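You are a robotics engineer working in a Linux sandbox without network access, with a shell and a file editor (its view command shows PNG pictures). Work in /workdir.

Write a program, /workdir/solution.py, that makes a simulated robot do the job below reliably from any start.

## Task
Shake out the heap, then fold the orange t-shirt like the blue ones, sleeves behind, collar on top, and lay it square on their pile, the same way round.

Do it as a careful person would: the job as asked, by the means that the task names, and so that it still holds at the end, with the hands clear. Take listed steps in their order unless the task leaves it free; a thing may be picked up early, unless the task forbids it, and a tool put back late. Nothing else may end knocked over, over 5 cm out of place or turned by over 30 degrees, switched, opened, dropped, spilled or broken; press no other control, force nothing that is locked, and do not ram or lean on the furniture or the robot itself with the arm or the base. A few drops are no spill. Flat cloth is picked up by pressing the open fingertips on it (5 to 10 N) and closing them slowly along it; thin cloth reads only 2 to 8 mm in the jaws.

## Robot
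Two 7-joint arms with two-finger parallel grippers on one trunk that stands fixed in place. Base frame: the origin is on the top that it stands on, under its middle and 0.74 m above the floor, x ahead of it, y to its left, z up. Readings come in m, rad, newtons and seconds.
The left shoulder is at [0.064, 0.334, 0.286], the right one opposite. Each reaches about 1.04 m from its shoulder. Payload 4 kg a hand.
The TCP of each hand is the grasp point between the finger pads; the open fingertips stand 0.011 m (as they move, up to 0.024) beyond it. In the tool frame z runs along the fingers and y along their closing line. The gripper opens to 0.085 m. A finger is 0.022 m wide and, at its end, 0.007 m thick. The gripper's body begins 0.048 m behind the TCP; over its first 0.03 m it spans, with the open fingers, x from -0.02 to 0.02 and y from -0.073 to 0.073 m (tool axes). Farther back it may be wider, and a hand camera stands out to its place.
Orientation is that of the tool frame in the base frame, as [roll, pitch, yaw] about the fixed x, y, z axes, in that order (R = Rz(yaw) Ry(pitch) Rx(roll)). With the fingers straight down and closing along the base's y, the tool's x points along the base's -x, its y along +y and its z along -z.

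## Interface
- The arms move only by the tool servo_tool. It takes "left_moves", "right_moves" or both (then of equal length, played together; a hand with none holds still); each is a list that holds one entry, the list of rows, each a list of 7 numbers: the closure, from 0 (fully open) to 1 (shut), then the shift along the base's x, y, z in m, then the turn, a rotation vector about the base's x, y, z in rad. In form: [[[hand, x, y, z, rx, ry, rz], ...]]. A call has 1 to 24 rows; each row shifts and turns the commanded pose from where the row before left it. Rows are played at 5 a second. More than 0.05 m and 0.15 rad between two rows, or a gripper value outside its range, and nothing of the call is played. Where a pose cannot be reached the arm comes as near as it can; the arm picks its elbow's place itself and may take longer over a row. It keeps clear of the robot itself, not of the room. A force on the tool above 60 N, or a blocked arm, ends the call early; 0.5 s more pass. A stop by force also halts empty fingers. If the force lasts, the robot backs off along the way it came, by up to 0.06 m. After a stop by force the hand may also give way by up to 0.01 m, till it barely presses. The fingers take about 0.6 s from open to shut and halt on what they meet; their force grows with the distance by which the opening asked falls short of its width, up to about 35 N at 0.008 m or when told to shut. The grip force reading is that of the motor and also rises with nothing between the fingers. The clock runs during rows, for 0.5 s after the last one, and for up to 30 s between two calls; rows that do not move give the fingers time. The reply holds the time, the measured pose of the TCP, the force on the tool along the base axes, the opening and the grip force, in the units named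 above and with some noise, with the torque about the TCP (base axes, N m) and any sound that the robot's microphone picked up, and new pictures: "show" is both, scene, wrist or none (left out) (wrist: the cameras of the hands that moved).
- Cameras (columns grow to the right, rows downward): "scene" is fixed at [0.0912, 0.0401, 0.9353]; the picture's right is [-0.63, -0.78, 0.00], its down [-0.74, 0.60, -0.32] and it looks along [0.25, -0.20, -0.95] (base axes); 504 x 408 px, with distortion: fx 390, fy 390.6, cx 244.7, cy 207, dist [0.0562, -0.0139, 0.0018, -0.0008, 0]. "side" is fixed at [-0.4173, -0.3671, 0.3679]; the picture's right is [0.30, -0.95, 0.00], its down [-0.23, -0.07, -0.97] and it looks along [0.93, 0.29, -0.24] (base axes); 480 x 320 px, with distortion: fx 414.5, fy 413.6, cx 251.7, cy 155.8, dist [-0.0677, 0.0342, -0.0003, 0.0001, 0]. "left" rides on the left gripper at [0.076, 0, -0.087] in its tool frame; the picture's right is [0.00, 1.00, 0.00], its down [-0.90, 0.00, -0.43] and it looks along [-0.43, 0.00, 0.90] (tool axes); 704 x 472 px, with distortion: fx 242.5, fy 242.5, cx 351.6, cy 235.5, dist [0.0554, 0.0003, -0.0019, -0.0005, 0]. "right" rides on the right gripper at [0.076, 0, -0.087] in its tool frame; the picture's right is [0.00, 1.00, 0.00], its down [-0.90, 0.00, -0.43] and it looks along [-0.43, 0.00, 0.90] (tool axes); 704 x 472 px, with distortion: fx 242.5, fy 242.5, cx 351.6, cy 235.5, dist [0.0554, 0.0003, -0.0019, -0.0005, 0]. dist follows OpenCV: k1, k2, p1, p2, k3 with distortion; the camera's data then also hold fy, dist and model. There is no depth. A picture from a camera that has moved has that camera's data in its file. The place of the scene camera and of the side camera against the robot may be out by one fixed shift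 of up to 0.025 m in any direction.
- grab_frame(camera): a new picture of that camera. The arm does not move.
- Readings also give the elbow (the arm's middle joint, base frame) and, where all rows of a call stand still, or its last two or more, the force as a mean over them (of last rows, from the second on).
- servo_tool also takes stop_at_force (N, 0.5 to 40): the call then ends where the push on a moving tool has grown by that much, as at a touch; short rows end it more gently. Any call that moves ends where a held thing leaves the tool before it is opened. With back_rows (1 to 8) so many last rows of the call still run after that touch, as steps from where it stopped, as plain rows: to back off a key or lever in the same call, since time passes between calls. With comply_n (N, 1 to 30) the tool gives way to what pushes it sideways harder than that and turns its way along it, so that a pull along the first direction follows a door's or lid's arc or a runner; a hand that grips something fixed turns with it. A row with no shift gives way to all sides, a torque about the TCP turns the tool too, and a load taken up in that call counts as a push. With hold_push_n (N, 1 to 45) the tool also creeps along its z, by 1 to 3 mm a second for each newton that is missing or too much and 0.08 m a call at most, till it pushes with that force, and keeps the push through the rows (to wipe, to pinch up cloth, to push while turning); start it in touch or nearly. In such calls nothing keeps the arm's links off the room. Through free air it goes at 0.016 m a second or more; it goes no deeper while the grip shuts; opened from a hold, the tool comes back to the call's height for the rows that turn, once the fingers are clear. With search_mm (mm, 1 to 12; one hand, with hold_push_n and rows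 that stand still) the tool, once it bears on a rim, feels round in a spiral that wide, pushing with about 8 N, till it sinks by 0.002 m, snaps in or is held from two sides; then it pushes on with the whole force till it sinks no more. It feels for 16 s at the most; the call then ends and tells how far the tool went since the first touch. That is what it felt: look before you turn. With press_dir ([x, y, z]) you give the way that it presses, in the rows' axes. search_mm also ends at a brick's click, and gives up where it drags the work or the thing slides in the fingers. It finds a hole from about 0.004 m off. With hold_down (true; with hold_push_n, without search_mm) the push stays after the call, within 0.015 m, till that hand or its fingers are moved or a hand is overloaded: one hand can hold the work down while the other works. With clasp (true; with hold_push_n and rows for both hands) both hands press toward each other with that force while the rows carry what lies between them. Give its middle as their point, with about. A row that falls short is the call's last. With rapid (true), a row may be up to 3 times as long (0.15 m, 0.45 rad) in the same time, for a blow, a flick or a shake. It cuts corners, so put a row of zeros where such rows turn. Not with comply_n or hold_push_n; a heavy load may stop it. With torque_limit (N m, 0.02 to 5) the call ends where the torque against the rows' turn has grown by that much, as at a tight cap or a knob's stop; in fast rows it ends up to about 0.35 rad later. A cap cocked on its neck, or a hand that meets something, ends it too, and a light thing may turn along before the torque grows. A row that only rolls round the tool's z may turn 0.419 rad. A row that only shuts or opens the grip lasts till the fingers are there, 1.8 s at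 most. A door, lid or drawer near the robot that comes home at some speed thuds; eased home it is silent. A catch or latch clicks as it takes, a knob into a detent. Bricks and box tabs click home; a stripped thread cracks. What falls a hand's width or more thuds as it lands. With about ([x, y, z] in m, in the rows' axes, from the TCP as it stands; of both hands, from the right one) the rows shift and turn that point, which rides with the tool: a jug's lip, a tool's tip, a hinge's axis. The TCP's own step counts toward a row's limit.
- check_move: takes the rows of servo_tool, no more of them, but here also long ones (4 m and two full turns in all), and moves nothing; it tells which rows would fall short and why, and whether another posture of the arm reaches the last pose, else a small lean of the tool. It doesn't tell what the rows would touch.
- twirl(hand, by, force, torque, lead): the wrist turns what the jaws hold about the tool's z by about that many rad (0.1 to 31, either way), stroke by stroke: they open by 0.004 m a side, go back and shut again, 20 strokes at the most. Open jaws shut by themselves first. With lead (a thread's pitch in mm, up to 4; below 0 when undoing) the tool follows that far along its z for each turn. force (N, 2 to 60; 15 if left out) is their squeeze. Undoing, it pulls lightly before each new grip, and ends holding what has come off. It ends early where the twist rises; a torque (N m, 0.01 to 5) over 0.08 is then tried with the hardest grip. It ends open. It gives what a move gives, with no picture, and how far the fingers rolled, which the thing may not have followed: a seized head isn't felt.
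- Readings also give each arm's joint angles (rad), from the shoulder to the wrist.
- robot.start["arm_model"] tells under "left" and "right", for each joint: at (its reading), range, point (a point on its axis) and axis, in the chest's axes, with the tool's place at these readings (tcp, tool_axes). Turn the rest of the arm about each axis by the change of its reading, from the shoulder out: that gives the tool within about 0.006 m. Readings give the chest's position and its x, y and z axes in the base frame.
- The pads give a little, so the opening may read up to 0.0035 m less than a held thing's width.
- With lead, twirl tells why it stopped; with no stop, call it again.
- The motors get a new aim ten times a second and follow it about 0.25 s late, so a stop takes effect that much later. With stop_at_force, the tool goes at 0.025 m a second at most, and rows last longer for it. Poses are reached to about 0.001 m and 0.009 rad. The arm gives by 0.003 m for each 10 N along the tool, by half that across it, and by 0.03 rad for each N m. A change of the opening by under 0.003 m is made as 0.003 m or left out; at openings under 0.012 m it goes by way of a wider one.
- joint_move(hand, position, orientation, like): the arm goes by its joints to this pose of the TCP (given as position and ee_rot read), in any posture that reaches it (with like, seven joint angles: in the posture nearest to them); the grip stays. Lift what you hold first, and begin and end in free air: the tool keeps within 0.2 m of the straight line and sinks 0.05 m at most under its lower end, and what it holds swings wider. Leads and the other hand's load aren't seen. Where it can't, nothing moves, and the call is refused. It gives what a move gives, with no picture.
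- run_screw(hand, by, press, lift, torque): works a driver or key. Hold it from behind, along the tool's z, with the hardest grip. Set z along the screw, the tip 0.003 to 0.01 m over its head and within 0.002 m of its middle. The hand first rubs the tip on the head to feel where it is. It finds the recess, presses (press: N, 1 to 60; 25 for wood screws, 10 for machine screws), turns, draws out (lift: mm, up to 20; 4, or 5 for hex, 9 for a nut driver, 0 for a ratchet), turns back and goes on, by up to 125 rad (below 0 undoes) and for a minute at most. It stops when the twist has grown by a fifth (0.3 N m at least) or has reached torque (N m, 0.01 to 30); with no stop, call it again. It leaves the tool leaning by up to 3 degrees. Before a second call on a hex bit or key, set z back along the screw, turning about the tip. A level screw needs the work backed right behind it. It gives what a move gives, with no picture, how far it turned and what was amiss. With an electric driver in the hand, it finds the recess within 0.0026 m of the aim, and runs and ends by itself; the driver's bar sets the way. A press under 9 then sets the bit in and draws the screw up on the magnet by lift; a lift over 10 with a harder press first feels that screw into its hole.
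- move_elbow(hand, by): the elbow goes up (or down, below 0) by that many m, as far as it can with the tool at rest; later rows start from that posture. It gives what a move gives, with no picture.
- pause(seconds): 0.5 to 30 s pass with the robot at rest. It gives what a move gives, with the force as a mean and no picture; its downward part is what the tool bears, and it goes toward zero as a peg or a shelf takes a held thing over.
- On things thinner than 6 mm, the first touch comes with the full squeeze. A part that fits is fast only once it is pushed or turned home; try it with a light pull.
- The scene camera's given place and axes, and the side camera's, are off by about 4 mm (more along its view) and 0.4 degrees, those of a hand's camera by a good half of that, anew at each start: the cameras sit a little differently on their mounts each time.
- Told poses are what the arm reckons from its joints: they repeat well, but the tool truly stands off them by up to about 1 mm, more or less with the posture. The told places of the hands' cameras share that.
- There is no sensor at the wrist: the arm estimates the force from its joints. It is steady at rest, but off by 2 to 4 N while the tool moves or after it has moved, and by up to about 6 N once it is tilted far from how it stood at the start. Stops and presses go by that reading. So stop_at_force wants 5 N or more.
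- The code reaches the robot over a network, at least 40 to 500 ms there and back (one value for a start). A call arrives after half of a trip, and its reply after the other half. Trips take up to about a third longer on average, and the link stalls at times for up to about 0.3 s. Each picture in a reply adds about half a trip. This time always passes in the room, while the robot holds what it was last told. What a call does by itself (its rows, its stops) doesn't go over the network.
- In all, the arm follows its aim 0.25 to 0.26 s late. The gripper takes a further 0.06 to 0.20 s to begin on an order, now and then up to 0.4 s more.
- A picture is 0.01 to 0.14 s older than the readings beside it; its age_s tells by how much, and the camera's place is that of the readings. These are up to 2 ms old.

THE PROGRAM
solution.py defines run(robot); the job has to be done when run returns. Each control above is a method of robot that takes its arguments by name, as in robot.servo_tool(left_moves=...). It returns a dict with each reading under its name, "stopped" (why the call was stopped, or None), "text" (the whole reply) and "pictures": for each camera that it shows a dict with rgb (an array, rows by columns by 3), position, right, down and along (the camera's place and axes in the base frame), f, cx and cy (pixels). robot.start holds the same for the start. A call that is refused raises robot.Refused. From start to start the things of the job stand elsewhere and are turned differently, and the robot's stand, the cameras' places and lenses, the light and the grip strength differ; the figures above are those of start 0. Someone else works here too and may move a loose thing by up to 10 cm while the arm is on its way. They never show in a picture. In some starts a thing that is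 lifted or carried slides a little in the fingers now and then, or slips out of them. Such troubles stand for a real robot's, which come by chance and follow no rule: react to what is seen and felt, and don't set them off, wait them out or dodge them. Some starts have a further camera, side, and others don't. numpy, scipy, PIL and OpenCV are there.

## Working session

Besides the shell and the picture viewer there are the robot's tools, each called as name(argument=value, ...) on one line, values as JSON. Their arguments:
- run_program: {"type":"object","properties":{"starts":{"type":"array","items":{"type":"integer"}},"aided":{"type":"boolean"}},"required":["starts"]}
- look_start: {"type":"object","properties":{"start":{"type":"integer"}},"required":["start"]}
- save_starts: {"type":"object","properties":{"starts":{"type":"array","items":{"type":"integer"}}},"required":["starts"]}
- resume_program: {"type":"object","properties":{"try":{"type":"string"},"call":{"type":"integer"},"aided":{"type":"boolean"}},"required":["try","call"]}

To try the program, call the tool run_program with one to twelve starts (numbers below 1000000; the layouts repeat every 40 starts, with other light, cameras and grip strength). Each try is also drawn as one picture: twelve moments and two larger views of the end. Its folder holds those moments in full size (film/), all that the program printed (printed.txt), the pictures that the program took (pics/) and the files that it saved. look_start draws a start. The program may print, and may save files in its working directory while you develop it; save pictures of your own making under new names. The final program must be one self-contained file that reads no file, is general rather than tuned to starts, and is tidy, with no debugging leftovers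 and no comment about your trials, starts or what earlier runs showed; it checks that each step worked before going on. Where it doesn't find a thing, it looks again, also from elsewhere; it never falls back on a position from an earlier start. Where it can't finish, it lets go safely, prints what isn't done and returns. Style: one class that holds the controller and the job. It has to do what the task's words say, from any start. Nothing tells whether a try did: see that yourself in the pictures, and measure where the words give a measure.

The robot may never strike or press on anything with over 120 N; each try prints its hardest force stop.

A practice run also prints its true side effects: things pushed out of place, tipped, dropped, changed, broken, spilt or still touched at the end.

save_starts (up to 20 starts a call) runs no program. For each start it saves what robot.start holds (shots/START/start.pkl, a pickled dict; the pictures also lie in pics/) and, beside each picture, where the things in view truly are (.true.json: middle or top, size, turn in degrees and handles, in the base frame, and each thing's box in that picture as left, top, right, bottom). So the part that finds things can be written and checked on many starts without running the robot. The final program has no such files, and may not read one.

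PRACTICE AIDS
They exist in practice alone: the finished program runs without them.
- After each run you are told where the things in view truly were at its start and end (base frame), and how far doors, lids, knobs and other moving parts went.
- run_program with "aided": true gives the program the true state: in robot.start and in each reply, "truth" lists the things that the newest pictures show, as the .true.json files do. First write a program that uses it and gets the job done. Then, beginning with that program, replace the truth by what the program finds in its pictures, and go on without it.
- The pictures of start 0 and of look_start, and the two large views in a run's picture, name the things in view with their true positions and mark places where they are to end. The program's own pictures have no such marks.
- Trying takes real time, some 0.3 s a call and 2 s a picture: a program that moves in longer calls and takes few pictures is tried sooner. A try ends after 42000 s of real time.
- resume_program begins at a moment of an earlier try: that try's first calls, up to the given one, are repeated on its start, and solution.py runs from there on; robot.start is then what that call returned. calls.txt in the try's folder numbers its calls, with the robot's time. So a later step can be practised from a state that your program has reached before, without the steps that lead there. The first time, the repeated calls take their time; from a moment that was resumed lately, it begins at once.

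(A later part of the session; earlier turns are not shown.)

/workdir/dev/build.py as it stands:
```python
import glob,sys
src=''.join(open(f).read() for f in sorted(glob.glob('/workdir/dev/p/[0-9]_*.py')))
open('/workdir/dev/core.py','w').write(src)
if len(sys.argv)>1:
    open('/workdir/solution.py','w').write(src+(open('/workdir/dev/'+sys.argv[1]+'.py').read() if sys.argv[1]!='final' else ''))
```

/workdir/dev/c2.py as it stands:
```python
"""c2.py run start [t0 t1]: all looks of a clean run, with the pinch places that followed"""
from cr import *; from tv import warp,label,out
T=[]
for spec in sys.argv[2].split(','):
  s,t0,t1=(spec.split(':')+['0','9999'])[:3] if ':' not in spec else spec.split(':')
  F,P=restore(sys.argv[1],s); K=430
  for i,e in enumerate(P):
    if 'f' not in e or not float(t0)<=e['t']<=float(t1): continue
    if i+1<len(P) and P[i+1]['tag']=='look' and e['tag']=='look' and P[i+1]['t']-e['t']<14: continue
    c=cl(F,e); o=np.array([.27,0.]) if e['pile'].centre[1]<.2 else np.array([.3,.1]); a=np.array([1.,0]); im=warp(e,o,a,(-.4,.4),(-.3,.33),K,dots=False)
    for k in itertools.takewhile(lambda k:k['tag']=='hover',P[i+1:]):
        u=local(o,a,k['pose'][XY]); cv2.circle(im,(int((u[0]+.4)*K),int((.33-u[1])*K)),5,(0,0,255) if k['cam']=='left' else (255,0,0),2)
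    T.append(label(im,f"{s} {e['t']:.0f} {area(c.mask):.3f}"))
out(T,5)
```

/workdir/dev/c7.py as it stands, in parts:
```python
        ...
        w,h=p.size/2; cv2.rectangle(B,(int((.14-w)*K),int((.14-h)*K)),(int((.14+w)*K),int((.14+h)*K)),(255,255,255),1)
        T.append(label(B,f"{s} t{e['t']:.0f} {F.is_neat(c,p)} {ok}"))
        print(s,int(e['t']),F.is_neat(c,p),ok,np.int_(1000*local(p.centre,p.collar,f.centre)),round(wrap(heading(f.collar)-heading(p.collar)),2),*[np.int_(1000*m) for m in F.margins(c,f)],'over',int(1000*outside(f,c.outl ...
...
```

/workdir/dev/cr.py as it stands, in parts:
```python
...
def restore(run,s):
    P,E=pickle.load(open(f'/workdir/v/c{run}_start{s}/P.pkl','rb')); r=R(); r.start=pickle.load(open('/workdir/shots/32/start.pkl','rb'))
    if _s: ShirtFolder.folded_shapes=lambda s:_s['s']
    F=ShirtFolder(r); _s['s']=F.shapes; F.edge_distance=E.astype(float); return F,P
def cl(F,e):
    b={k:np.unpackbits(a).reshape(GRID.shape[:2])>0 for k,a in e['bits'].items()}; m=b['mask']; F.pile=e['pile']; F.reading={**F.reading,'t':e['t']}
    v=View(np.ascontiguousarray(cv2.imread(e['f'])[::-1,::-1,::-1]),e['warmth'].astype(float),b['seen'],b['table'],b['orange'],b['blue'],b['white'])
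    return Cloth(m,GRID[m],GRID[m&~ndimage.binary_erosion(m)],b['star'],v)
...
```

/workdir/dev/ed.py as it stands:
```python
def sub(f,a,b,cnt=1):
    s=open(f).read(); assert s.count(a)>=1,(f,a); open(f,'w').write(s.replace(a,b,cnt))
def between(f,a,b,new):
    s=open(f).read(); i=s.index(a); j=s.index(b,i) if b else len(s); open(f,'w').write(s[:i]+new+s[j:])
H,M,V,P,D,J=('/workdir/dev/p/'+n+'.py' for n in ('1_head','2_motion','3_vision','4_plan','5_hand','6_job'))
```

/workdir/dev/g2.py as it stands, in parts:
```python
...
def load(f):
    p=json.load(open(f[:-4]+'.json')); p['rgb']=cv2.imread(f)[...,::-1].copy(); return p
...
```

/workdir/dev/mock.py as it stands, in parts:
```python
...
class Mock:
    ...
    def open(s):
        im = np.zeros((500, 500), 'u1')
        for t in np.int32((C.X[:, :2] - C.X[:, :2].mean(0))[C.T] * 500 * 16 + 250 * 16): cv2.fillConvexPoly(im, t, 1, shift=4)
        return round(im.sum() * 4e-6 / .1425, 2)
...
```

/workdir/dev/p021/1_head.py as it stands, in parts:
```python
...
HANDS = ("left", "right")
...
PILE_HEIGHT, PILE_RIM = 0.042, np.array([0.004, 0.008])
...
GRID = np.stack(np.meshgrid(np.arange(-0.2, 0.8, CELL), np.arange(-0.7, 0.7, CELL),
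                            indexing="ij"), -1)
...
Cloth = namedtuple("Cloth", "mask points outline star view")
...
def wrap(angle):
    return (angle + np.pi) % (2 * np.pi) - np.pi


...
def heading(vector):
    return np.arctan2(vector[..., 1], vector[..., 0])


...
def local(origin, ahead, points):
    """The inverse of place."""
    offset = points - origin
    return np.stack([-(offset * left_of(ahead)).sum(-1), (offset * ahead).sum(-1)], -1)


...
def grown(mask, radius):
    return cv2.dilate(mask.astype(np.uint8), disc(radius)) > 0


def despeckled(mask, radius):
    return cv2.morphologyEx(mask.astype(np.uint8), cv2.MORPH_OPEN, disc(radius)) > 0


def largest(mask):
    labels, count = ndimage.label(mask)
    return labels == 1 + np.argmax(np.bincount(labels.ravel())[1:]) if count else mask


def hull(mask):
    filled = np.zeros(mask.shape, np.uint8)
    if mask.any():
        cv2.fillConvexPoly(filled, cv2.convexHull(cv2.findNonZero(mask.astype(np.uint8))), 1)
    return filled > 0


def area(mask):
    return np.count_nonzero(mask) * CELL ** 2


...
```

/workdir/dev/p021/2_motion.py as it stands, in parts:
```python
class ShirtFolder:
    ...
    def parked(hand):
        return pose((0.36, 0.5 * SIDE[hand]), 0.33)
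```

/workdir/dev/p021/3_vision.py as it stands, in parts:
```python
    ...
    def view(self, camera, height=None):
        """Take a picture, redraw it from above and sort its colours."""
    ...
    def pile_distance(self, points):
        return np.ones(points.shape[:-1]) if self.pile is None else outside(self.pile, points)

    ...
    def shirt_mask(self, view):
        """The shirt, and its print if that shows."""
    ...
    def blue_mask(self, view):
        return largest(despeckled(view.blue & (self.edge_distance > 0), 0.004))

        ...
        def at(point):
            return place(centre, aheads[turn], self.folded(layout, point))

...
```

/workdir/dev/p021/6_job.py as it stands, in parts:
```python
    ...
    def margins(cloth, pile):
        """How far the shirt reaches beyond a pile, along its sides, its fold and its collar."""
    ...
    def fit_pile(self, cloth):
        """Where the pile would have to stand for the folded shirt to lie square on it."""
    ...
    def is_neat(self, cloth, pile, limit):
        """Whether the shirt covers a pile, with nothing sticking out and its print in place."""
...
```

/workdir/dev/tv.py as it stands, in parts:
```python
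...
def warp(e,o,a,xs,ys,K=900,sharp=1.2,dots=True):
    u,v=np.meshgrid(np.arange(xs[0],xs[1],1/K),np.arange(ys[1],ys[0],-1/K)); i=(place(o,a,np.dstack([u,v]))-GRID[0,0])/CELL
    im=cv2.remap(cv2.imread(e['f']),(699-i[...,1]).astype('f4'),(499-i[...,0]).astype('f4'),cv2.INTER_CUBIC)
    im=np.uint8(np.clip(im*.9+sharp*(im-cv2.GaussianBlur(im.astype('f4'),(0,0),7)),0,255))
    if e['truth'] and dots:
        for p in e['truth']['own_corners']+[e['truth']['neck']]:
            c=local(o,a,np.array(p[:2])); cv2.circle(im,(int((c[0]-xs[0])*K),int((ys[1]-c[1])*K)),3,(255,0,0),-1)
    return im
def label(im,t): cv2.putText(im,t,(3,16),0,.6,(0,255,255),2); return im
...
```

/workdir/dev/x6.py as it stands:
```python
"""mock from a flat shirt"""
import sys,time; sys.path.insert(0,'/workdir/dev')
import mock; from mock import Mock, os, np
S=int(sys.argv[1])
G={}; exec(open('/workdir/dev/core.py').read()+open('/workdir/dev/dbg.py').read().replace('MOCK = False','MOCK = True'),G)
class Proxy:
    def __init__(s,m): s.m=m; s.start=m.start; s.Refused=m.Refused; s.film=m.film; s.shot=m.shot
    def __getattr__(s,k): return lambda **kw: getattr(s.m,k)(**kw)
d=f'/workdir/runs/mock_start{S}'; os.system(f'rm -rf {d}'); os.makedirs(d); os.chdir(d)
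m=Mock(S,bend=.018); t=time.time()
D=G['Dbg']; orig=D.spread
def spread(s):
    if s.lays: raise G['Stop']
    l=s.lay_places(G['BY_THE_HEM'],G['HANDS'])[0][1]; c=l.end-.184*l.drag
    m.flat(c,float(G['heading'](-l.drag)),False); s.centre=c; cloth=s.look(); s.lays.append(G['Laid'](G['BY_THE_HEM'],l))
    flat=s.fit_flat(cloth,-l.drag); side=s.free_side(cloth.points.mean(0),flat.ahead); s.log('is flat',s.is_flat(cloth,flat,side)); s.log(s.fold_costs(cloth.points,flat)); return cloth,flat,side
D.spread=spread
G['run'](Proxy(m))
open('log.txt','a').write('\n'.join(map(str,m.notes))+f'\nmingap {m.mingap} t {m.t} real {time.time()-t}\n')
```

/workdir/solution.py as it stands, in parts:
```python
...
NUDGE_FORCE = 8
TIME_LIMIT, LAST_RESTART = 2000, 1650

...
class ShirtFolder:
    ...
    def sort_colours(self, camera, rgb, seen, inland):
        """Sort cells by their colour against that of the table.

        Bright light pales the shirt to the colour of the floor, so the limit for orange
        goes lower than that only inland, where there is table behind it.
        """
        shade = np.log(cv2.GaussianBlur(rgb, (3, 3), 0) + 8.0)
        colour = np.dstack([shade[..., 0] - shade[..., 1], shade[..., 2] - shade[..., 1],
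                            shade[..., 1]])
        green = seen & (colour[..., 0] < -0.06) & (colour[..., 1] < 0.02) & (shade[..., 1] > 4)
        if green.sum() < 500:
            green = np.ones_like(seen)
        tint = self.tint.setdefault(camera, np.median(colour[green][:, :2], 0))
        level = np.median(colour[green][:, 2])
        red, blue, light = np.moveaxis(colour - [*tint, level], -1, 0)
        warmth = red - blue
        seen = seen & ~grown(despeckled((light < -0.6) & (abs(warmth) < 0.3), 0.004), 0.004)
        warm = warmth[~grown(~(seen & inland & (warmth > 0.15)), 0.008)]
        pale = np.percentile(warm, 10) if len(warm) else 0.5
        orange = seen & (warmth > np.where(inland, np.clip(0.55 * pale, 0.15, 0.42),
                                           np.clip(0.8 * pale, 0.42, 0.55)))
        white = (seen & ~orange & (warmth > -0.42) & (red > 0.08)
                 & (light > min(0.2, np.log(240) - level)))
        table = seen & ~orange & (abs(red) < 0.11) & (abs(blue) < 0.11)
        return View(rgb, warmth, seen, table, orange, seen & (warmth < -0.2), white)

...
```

```bash
cd /workdir/dev
(timeout 200 python3 cr.py 021 6016,6012,6013,6014,6017,6018 &  timeout 200 python3 cr.py 021 6015,6019,6020,6021,6022,6023; wait)
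cat > c8.py <<'E'
from cr import *; from tv import warp,label,out
T=[];U=[]
for s in range(6012,6024):
    F,P=restore('021',s); E=[]
    for i,e in enumerate(P):
        if e['tag']=='end': E.append(i)
    last=P[-1]
    for e in [P[i] for i in E]+([last] if last['tag']!='end' else []):
        r=F.robot; r.pic=load(e['raw']); F.pile=e['pile']; F.at={h:F.parked(h) for h in HANDS}; F.at[e['cam']]=e['pose']; F.tint={}
        v=F.view(e['cam'],PILE_HEIGHT+.012); m,st=F.shirt_mask(v); c=Cloth(m,GRID[m],GRID[m&~ndimage.binary_erosion(m)],st,v)
        cv2.imwrite('/tmp/t.png',v.rgb[::-1,::-1,::-1]); n=f"/tmp/e{s}_{e['n']}.png"; os.replace('/tmp/t.png',n)
        p=e['pile']; f=F.fit_pile(c); K=1200
        B=warp(dict(f=n,truth=None),p.centre,p.collar,(-.14,.14),(-.15,.15),K,dots=False)
        w,h=p.size/2; cv2.rectangle(B,(int((.14-w)*K),int((.15-h)*K)),(int((.14+w)*K),int((.15+h)*K)),(255,255,255),1)
        (T if e is last else U).append(label(B,f"{s} t{e['t']:.0f}"))
        q=local(p.centre,p.collar,c.points); box=np.r_[-q.min(0)-p.size/2,q.max(0)-p.size/2]; l,rr,fo,co=F.margins(c,p)
        print('END' if e is last else '   ',s,int(e['t']),F.is_neat(c,p,.017),F.is_neat(c,p,.021),'box l,f,r,c',np.int_(1000*box),'size',np.int_(1000*(box[:2]+box[2:])),*[np.int_(1000*x) for x in (l,rr,fo,co)],'bulge',int(1000*(max(l+rr)-np.median(l+rr))),'star',np.int_(1000*local(p.centre,p.collar,GRID[st].mean(0))) if st.any() else None,'turn',round(np.degrees(wrap(heading(f.collar)-heading(p.collar)))),'astray',round(area(F.blue_mask(v)&(F.pile_distance(GRID)>.015)),4))
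out(T+U,6)
E
timeout 120 python3 c8.py
```

```text
END 6012 439 True True box l,f,r,c [-1 -7  1 11] size [0 3] [-4 -7 -3 -3 -3 -1 -2] [-2  0  1  1  0 -1 -5] [-16 -11  -7  -7  -8] [11  3] bulge 2 star [  6 -31] turn 0 astray 0.0
    6013 415 False False box l,f,r,c [-6 -6  6  3] size [ 0 -2] [ -7  -8 -11 -14  -8 -17 -27] [ 0 -1 -1  0  0  0  4] [ -6  -7  -9 -11 -13] [0 3] bulge 5 star [ -3 -45] turn -2 astray 0.0
END 6013 435 True True box l,f,r,c [ 0 -5  4  2] size [ 4 -2] [ -5  -4  -6  -3  -1  -8 -15] [-2 -3 -3 -2 -1 -1  2] [ -5  -6  -8 -10 -13] [2 2] bulge 4 star [ -6 -43] turn -1 astray 0.0
    6014 693 False False box l,f,r,c [ -1 -21  -3  26] size [-5  5] [-3 -2 -2 -2 -3 -3 -3] [-6 -4 -3 -3 -6 -6 -6] [-26 -23 -21 -22 -24] [26 14] bulge 4 star [-17  -7] turn -2 astray 0.0
END 6014 713 True True box l,f,r,c [-1  3 -2  9] size [-3 12] [-5 -6 -6 -6 -3 -3 -2] [-4 -3 -3 -3 -3 -2 -6] [-1  1  3  1  1] [9 3] bulge 3 star [-10 -33] turn 0 astray 0.0
END 6015 1673 False False box l,f,r,c [ -1   3 -20 -18] size [-21 -14] [-30 -23 -13  -8  -5  -3  -1] [-28 -23 -21 -20 -21 -20 -24] [ 0  3 -4 -2 -1] [-22 -18] bulge 5 star [-19 -46] turn 8 astray 0.0
    6016 557 False False box l,f,r,c [ 15 -26   1  44] size [17 17] [-61   6  14  10   9   6   5] [-82  -3   1  -1  -2  -2  -2] [-52 -26 -33 -43 -46] [44 42] bulge 12 star None turn -2 astray 0.0
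    6016 1330 False False box l,f,r,c [14 -5 14  5] size [29  0] [-5  2  8 14 12  8 -1] [ 1 13  9  6  3 -2 -3] [ -8 -13 -14 -17 -23] [-11   5] bulge 5 star [ 16 -52] turn 6 astray 0.0
END 6016 2122 False False box l,f,r,c [ 9 -5  4 -1] size [13 -6] [ 3  8  9  8  7  4 -3] [ 4  0  0  0 -3 -5 -9] [ -5  -8  -7  -9 -10] [-21  -1] bulge 1 star None turn 3 astray 0.0
END 6017 486 True True box l,f,r,c [-2 -1 -3  5] size [-5  4] [-5 -4 -5 -6 -5 -4 -3] [-4 -3 -4 -3 -4 -5 -8] [-2 -3 -2 -2 -3] [-4  5] bulge 2 star [  8 -43] turn 0 astray 0.0
    6018 835 False False box l,f,r,c [-3 -1  6 -7] size [ 2 -9] [-11  -9  -6  -5  -5  -4  -4] [  5   1   0   0  -2  -5 -14] [-4 -3 -2 -3 -8] [-25  -7] bulge 1 star [  7 -50] turn 0 astray 0.0
END 6018 852 True True box l,f,r,c [ 0 -3  5 -3] size [ 6 -6] [-11 -10  -6  -4  -3  -1   0] [ 5  1  0  0  0 -3 -9] [-5 -5 -3 -5 -9] [-15  -3] bulge 1 star [  7 -46] turn 1 astray 0.0
    6019 702 False False box l,f,r,c [  8 -19  -1  29] size [7 9] [-10  -7  -7  -2   6   5   0] [-5 -4 -2 -2 -2 -2 -3] [-20 -21 -22 -20 -19] [15 29] bulge 9 star [ -2 -11] turn 2 astray 0.0
END 6019 721 True True box l,f,r,c [ 6  0 -2 10] size [ 4 10] [-10  -9   0   6   6   3   4] [-5 -7 -4 -3 -2 -5 -6] [ 0 -1 -3 -2 -2] [ 1 10] bulge 5 star [ -2 -37] turn 2 astray 0.0
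END 6020 837 False True box l,f,r,c [  0  -6   9 -13] size [  8 -19] [-19 -16 -11  -8  -7  -4   0] [  7   8   4   0  -3  -6 -13] [ -7  -7  -9 -12 -16] [-21 -13] bulge 3 star [  4 -59] turn 8 astray 0.0
END 6021 641 True True box l,f,r,c [ 2  8  0 -6] size [3 1] [-7 -7 -2  0  1  1 -1] [ 0 -2 -2 -3 -2 -4 -9] [-5  5  7  5  5] [ -6 -20] bulge 4 star [  6 -60] turn 5 astray 0.0
    6022 569 False False box l,f,r,c [ 5 -5  5 23] size [10 17] [2 2 2 3 4 4 3] [-2  1  4  5  4  3 -9] [-6 -5 -6 -7 -7] [ 0 23] bulge 2 star [  6 -34] turn 2 astray 0.0
END 6022 591 True True box l,f,r,c [ 4  0  5 14] size [10 13] [1 1 1 3 4 4 2] [ -1   2   4   5   4   3 -12] [-2 -1 -1 -2 -3] [-3 14] bulge 3 star [  6 -42] turn 2 astray 0.0
END 6023 380 True True box l,f,r,c [ 13   8 -10  -7] size [3 0] [ 0  3  4 11  8 -2 -5] [-18 -19 -16 -15 -12 -10 -11] [ 7  7  0 -2 -6] [-10  -7] bulge 10 star [  3 -47] turn 0 astray 0.0
```

View /workdir/v/a.png

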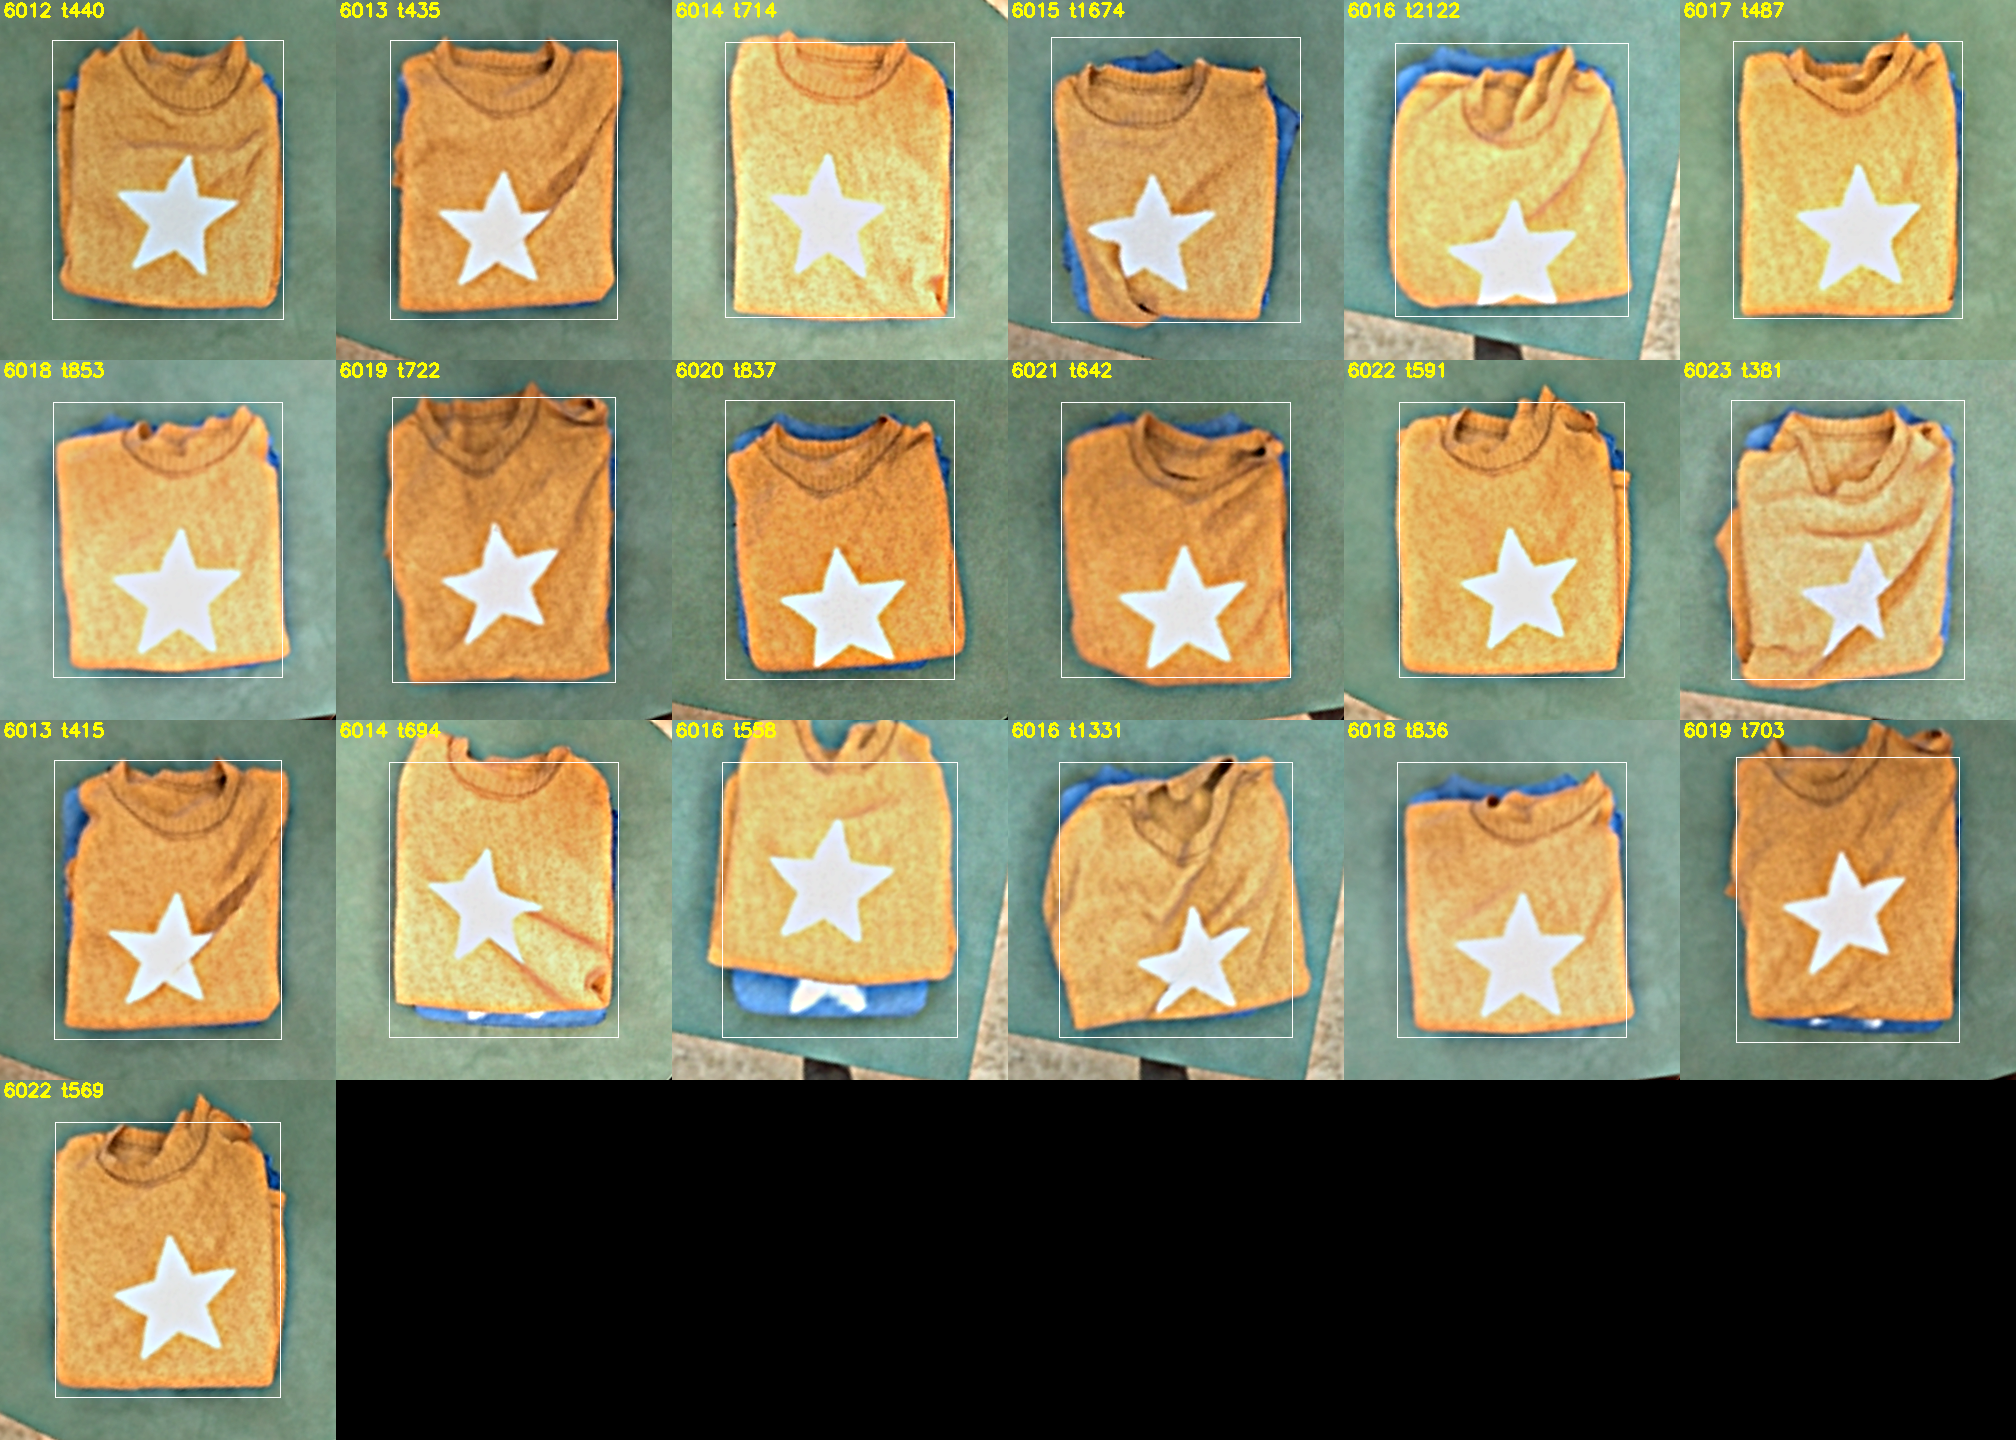

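```bash
cd /workdir/dev; cat > c9.py <<'E'
from cr import *
F,P=restore('021',6016); r=F.robot
def aim(e): r.pic=load(e['raw']); F.at={h:F.parked(h) for h in HANDS}; F.at[e['cam']]=e['pose']
E=F.edge_distance
for e in P[:2]: aim(e); F.view(e['cam'],0.)
print(F.tint)
for e in P:
    if e['tag']!='end': continue
    aim(e); F.pile=p=e['pile']; v=F.view(e['cam'],PILE_HEIGHT+.012); m,st=F.shirt_mask(v)
    orange=despeckled(v.orange&(E>-.004),.002); lab,n=ndimage.label(despeckled(v.white&hull(largest(orange)),.002))
    print(int(e['t']),e['cam'],'star area',round(area(st),4))
    for k in range(1,n+1):
        pa=lab==k; rim=grown(pa,.008)&~grown(pa,.002)
        print('   patch',round(area(pa),4),np.int_(1000*local(p.centre,p.collar,GRID[pa].mean(0))),'orange',orange[rim].mean().round(2),'blue',v.blue[rim].mean().round(2))
    b=(v.rgb.min(-1)>200)&hull(largest(orange)); print('   bright',round(area(b),4),'white share',v.white[b].mean().round(2),'warmth',np.percentile(v.warmth[b],(5,50,95)).round(2),np.median(v.rgb[b],0))
E
timeout 60 python3 c9.py
```

```text
{'left': array([-0.26236426, -0.11844815]), 'right': array([-0.27274049, -0.0678226 ])}
557 right star area 0.0
   patch 0.0 [-38 -82] orange 0.31 blue 0.38
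   patch 0.0001 [ -4 -80] orange 0.54 blue 0.34
   bright 0.0055 white share 0.04 warmth [0.15 0.21 0.38] [255. 255. 254.]
1330 right star area 0.0026
   patch 0.0026 [ 16 -52] orange 0.99 blue 0.0
   bright 0.0031 white share 0.85 warmth [0.2  0.21 0.39] [255. 254. 253.]
2122 right star area 0.0
   bright 0.0043 white share 0.0 warmth [0.2  0.21 0.38] [255. 255. 254.]
```

View /workdir/runs/021_start6016/film.png

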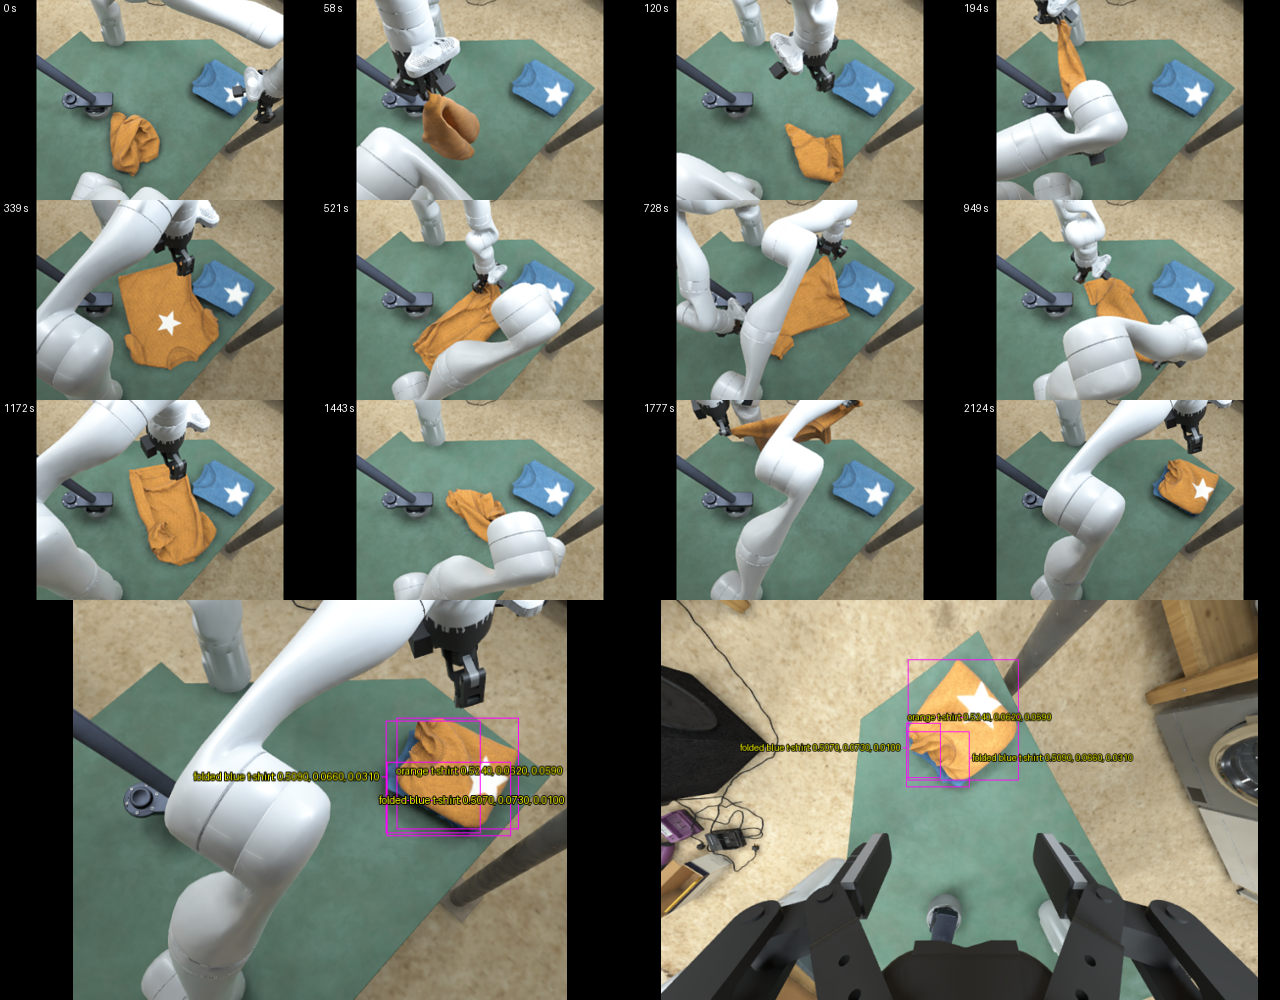

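```bash
cd /workdir/dev; cat > c10.py <<'E'
from cr import *; from tv import warp,label,out
run,a=sys.argv[1],int(sys.argv[2]); n=0; T=[]
for s in range(a,a+12):
    F,P=restore(run,s); top=0
    for e in P:
        if 'f' not in e: continue
        c=cl(F,e); v=c.view; n+=1; g=(v.rgb.min(-1)>225)&v.orange&(F.edge_distance>-.004)
        if g.sum()<3: continue
        m,st=F.shirt_mask(v._replace(orange=v.orange&~g,white=v.white|g))
        if area(m^c.mask)>.0002 or abs(area(st)-area(c.star))>.0002:
            print(s,int(e['t']),e['tag'],'mask change',round(area(m^c.mask),4),'star',round(area(c.star),4),'->',round(area(st),4))
            im=v.rgb[...,::-1].copy(); im[st&~ndimage.binary_erosion(st)]=(0,0,255); im[m^c.mask]=(255,0,255)
            i,j=np.int_(np.argwhere(c.mask).mean(0)); im=np.pad(im,((150,150),(150,150),(0,0)))[i:i+300,j:j+300][::-1,::-1]
            cv2.imwrite(f"/tmp/g_{s}_{int(e['t']):04d}.png",label(np.ascontiguousarray(im),f"{s} {e['t']:.0f}"))
print(run,n,'looks')
E
rm -f /tmp/g_*.png; (timeout 100 python3 c10.py 016 6000 & timeout 100 python3 c10.py 021 6012; wait); python3 - <<'E'
import glob,cv2; from tv import out
out([cv2.imread(f) for f in sorted(glob.glob('/tmp/g_*.png'))][:28],7)
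E
```

```text
6016 557 end mask change 0.0006 star 0.0 -> 0.0041
6016 568 look mask change 0.0 star 0.0034 -> 0.0038
6016 572 look mask change 0.0 star 0.0034 -> 0.004
6016 612 look mask change 0.0 star 0.0031 -> 0.004
6016 1359 look mask change 0.0 star 0.0024 -> 0.0031
6016 2122 end mask change 0.0 star 0.0 -> 0.004
6018 835 end mask change 0.0 star 0.0038 -> 0.0041
021 248 looks
6008 729 end mask change 0.0 star 0.003 -> 0.0033
016 371 looks
```

View /workdir/v/a.png

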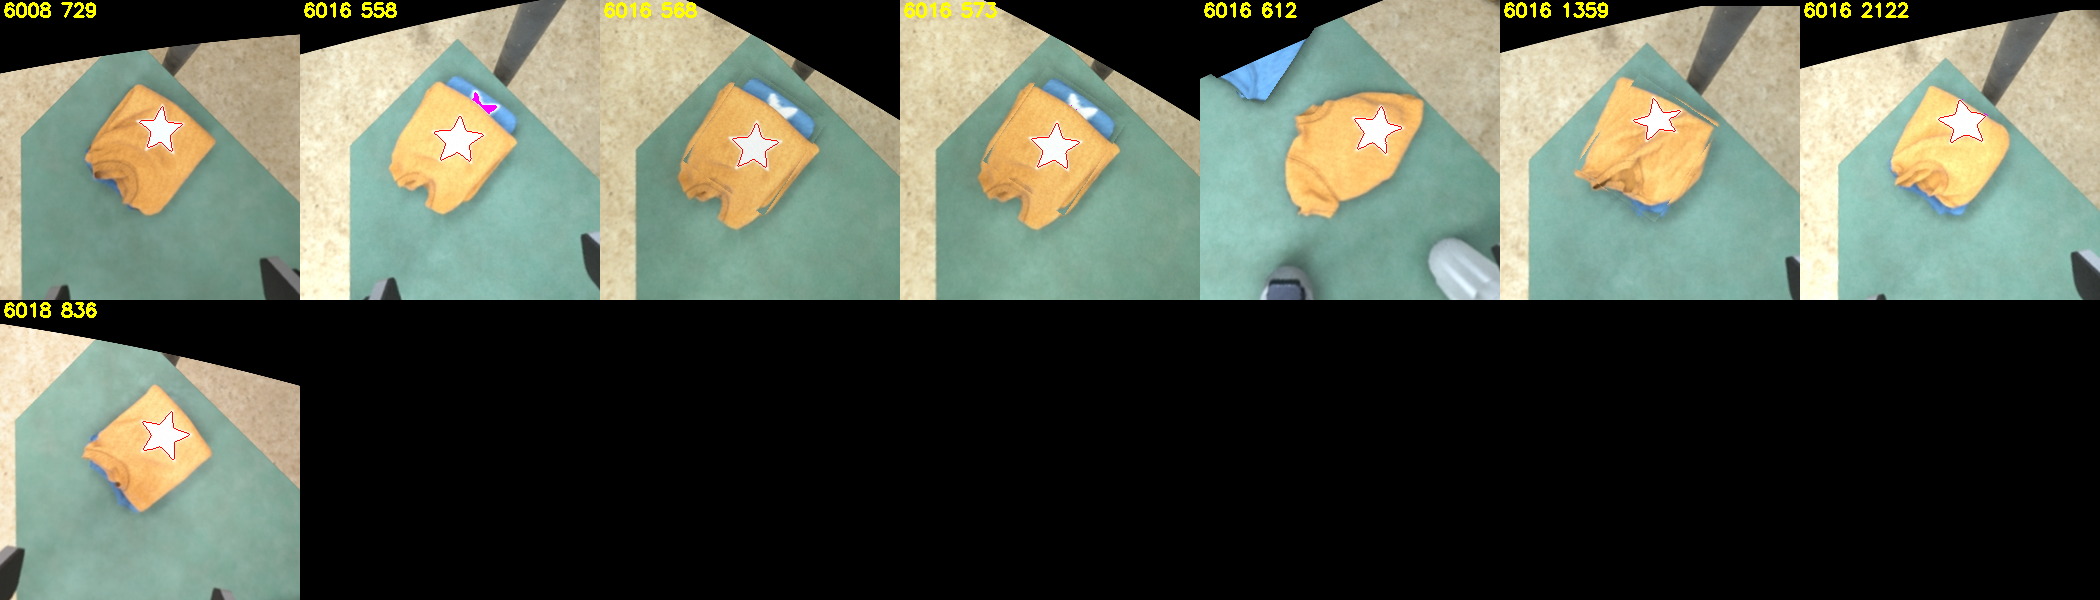

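```bash
cd /workdir/dev; cp ../solution.py sol021.py; python3 - <<'E'
from ed import *
sub(V,'''        goes lower than that only inland, where there is table behind it.
''','''        goes lower than that only inland, where there is table behind it. Glaring white is
        warmer than the table too, but never orange.
''')
sub(V,'''        orange = seen & (warmth > np.where(inland, np.clip(0.55 * pale, 0.15, 0.42),
                                           np.clip(0.8 * pale, 0.42, 0.55)))
''','''        least = np.where(inland, np.clip(0.55 * pale, 0.15, 0.42), np.clip(0.8 * pale, 0.42, 0.55))
        orange = seen & (warmth > least) & (rgb.min(-1) <= 225)
''')
sub(H,'TIME_LIMIT, LAST_RESTART = 2000, 1650','TIME_LIMIT, LAST_RESTART = 4000, 3000')
E
python3 build.py; python3 build.py final; diff sol021.py ../solution.py; awk 'length>100' ../solution.py | wc -l
python3 c2.py 021 6015; cp ../v/a.png ../v/s6015.png
mkdir -p /tmp/old; for s in $(seq 6012 6023); do cp ../v/c021_start$s/P.pkl /tmp/old/$s.pkl; done
(timeout 170 python3 x6.py 32 > /tmp/m32.txt 2>&1 &
timeout 150 python3 cr.py 021 6012,6013,6014,6015,6016,6017,6018,6019,6020,6021,6022,6023; wait)
python3 - <<'E'
from cr import *
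for s in range(6012,6024):
    F,P=restore('021',s); Q,E0=pickle.load(open(f'/tmp/old/{s}.pkl','rb'))
    print(s,'table diff',round(area((F.edge_distance>0)^(E0>0)),4),'pile diff',round(max(norm(a['pile'].centre-b['pile'].centre) for a,b in zip(P[3:],Q[3:]) if a['pile'] is not None),4),end=' | ')
E
echo; timeout 60 python3 c8.py | grep END | cut -c1-75; tail -3 /tmp/m32.txt; grep -E "STACK|Traceback|mingap" ../runs/mock_start32/log.txt | cut -c1-120
```

```text
31c31
< TIME_LIMIT, LAST_RESTART = 2000, 1650
---
> TIME_LIMIT, LAST_RESTART = 4000, 3000
581c581,582
<         goes lower than that only inland, where there is table behind it.
---
>         goes lower than that only inland, where there is table behind it. Glaring white is
>         warmer than the table too, but never orange.
596,597c597,598
<         orange = seen & (warmth > np.where(inland, np.clip(0.55 * pale, 0.15, 0.42),
<                                            np.clip(0.8 * pale, 0.42, 0.55)))
---
>         least = np.where(inland, np.clip(0.55 * pale, 0.15, 0.42), np.clip(0.8 * pale, 0.42, 0.55))
>         orange = seen & (warmth > least) & (rgb.min(-1) <= 225)
0
6012 table diff 0.0 pile diff 0.0 | 6013 table diff 0.0 pile diff 0.0 | 6014 table diff 0.0 pile diff 0.0 | 6015 table diff 0.0 pile diff 0.0 | 6016 table diff 0.0 pile diff 0.0 | 6017 table diff 0.0 pile diff 0.0 | 6018 table diff 0.0 pile diff 0.0 | 6019 table diff 0.0 pile diff 0.0 | 6020 table diff 0.0 pile diff 0.0 | 6021 table diff 0.0 pile diff 0.0 | 6022 table diff 0.0 pile diff 0.0 | 6023 table diff 0.0 pile diff 0.0 | 
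END 6012 439 True True box l,f,r,c [-1 -7  1 11] size [0 3] [-4 -7 -3 -3 -3
END 6013 435 True True box l,f,r,c [ 0 -5  4  2] size [ 4 -2] [ -5  -4  -6 
END 6014 713 True True box l,f,r,c [-1  3 -2  9] size [-3 12] [-5 -6 -6 -6 
END 6015 1673 False False box l,f,r,c [ -1   3 -20 -18] size [-21 -14] [-30
END 6016 2122 False True box l,f,r,c [ 9 -5  4 -1] size [13 -6] [ 3  8  9  
END 6017 486 True True box l,f,r,c [-2 -1 -3  5] size [-5  4] [-5 -4 -5 -6 
END 6018 852 True True box l,f,r,c [ 0 -3  5 -3] size [ 6 -6] [-11 -10  -6 
END 6019 721 True True box l,f,r,c [ 6  0 -2 10] size [ 4 10] [-10  -9   0 
END 6020 837 False True box l,f,r,c [  0  -6   9 -13] size [  8 -19] [-19 -
END 6021 641 True True box l,f,r,c [ 2  8  0 -6] size [3 1] [-7 -7 -2  0  1
END 6022 591 True True box l,f,r,c [ 4  0  5 14] size [10 13] [1 1 1 3 4 4 
END 6023 380 True True box l,f,r,c [ 13   8 -10  -7] size [3 0] [ 0  3  4 1
mingap 0.020065913485038403 t 206.19999999999257 real 28.152697563171387
```

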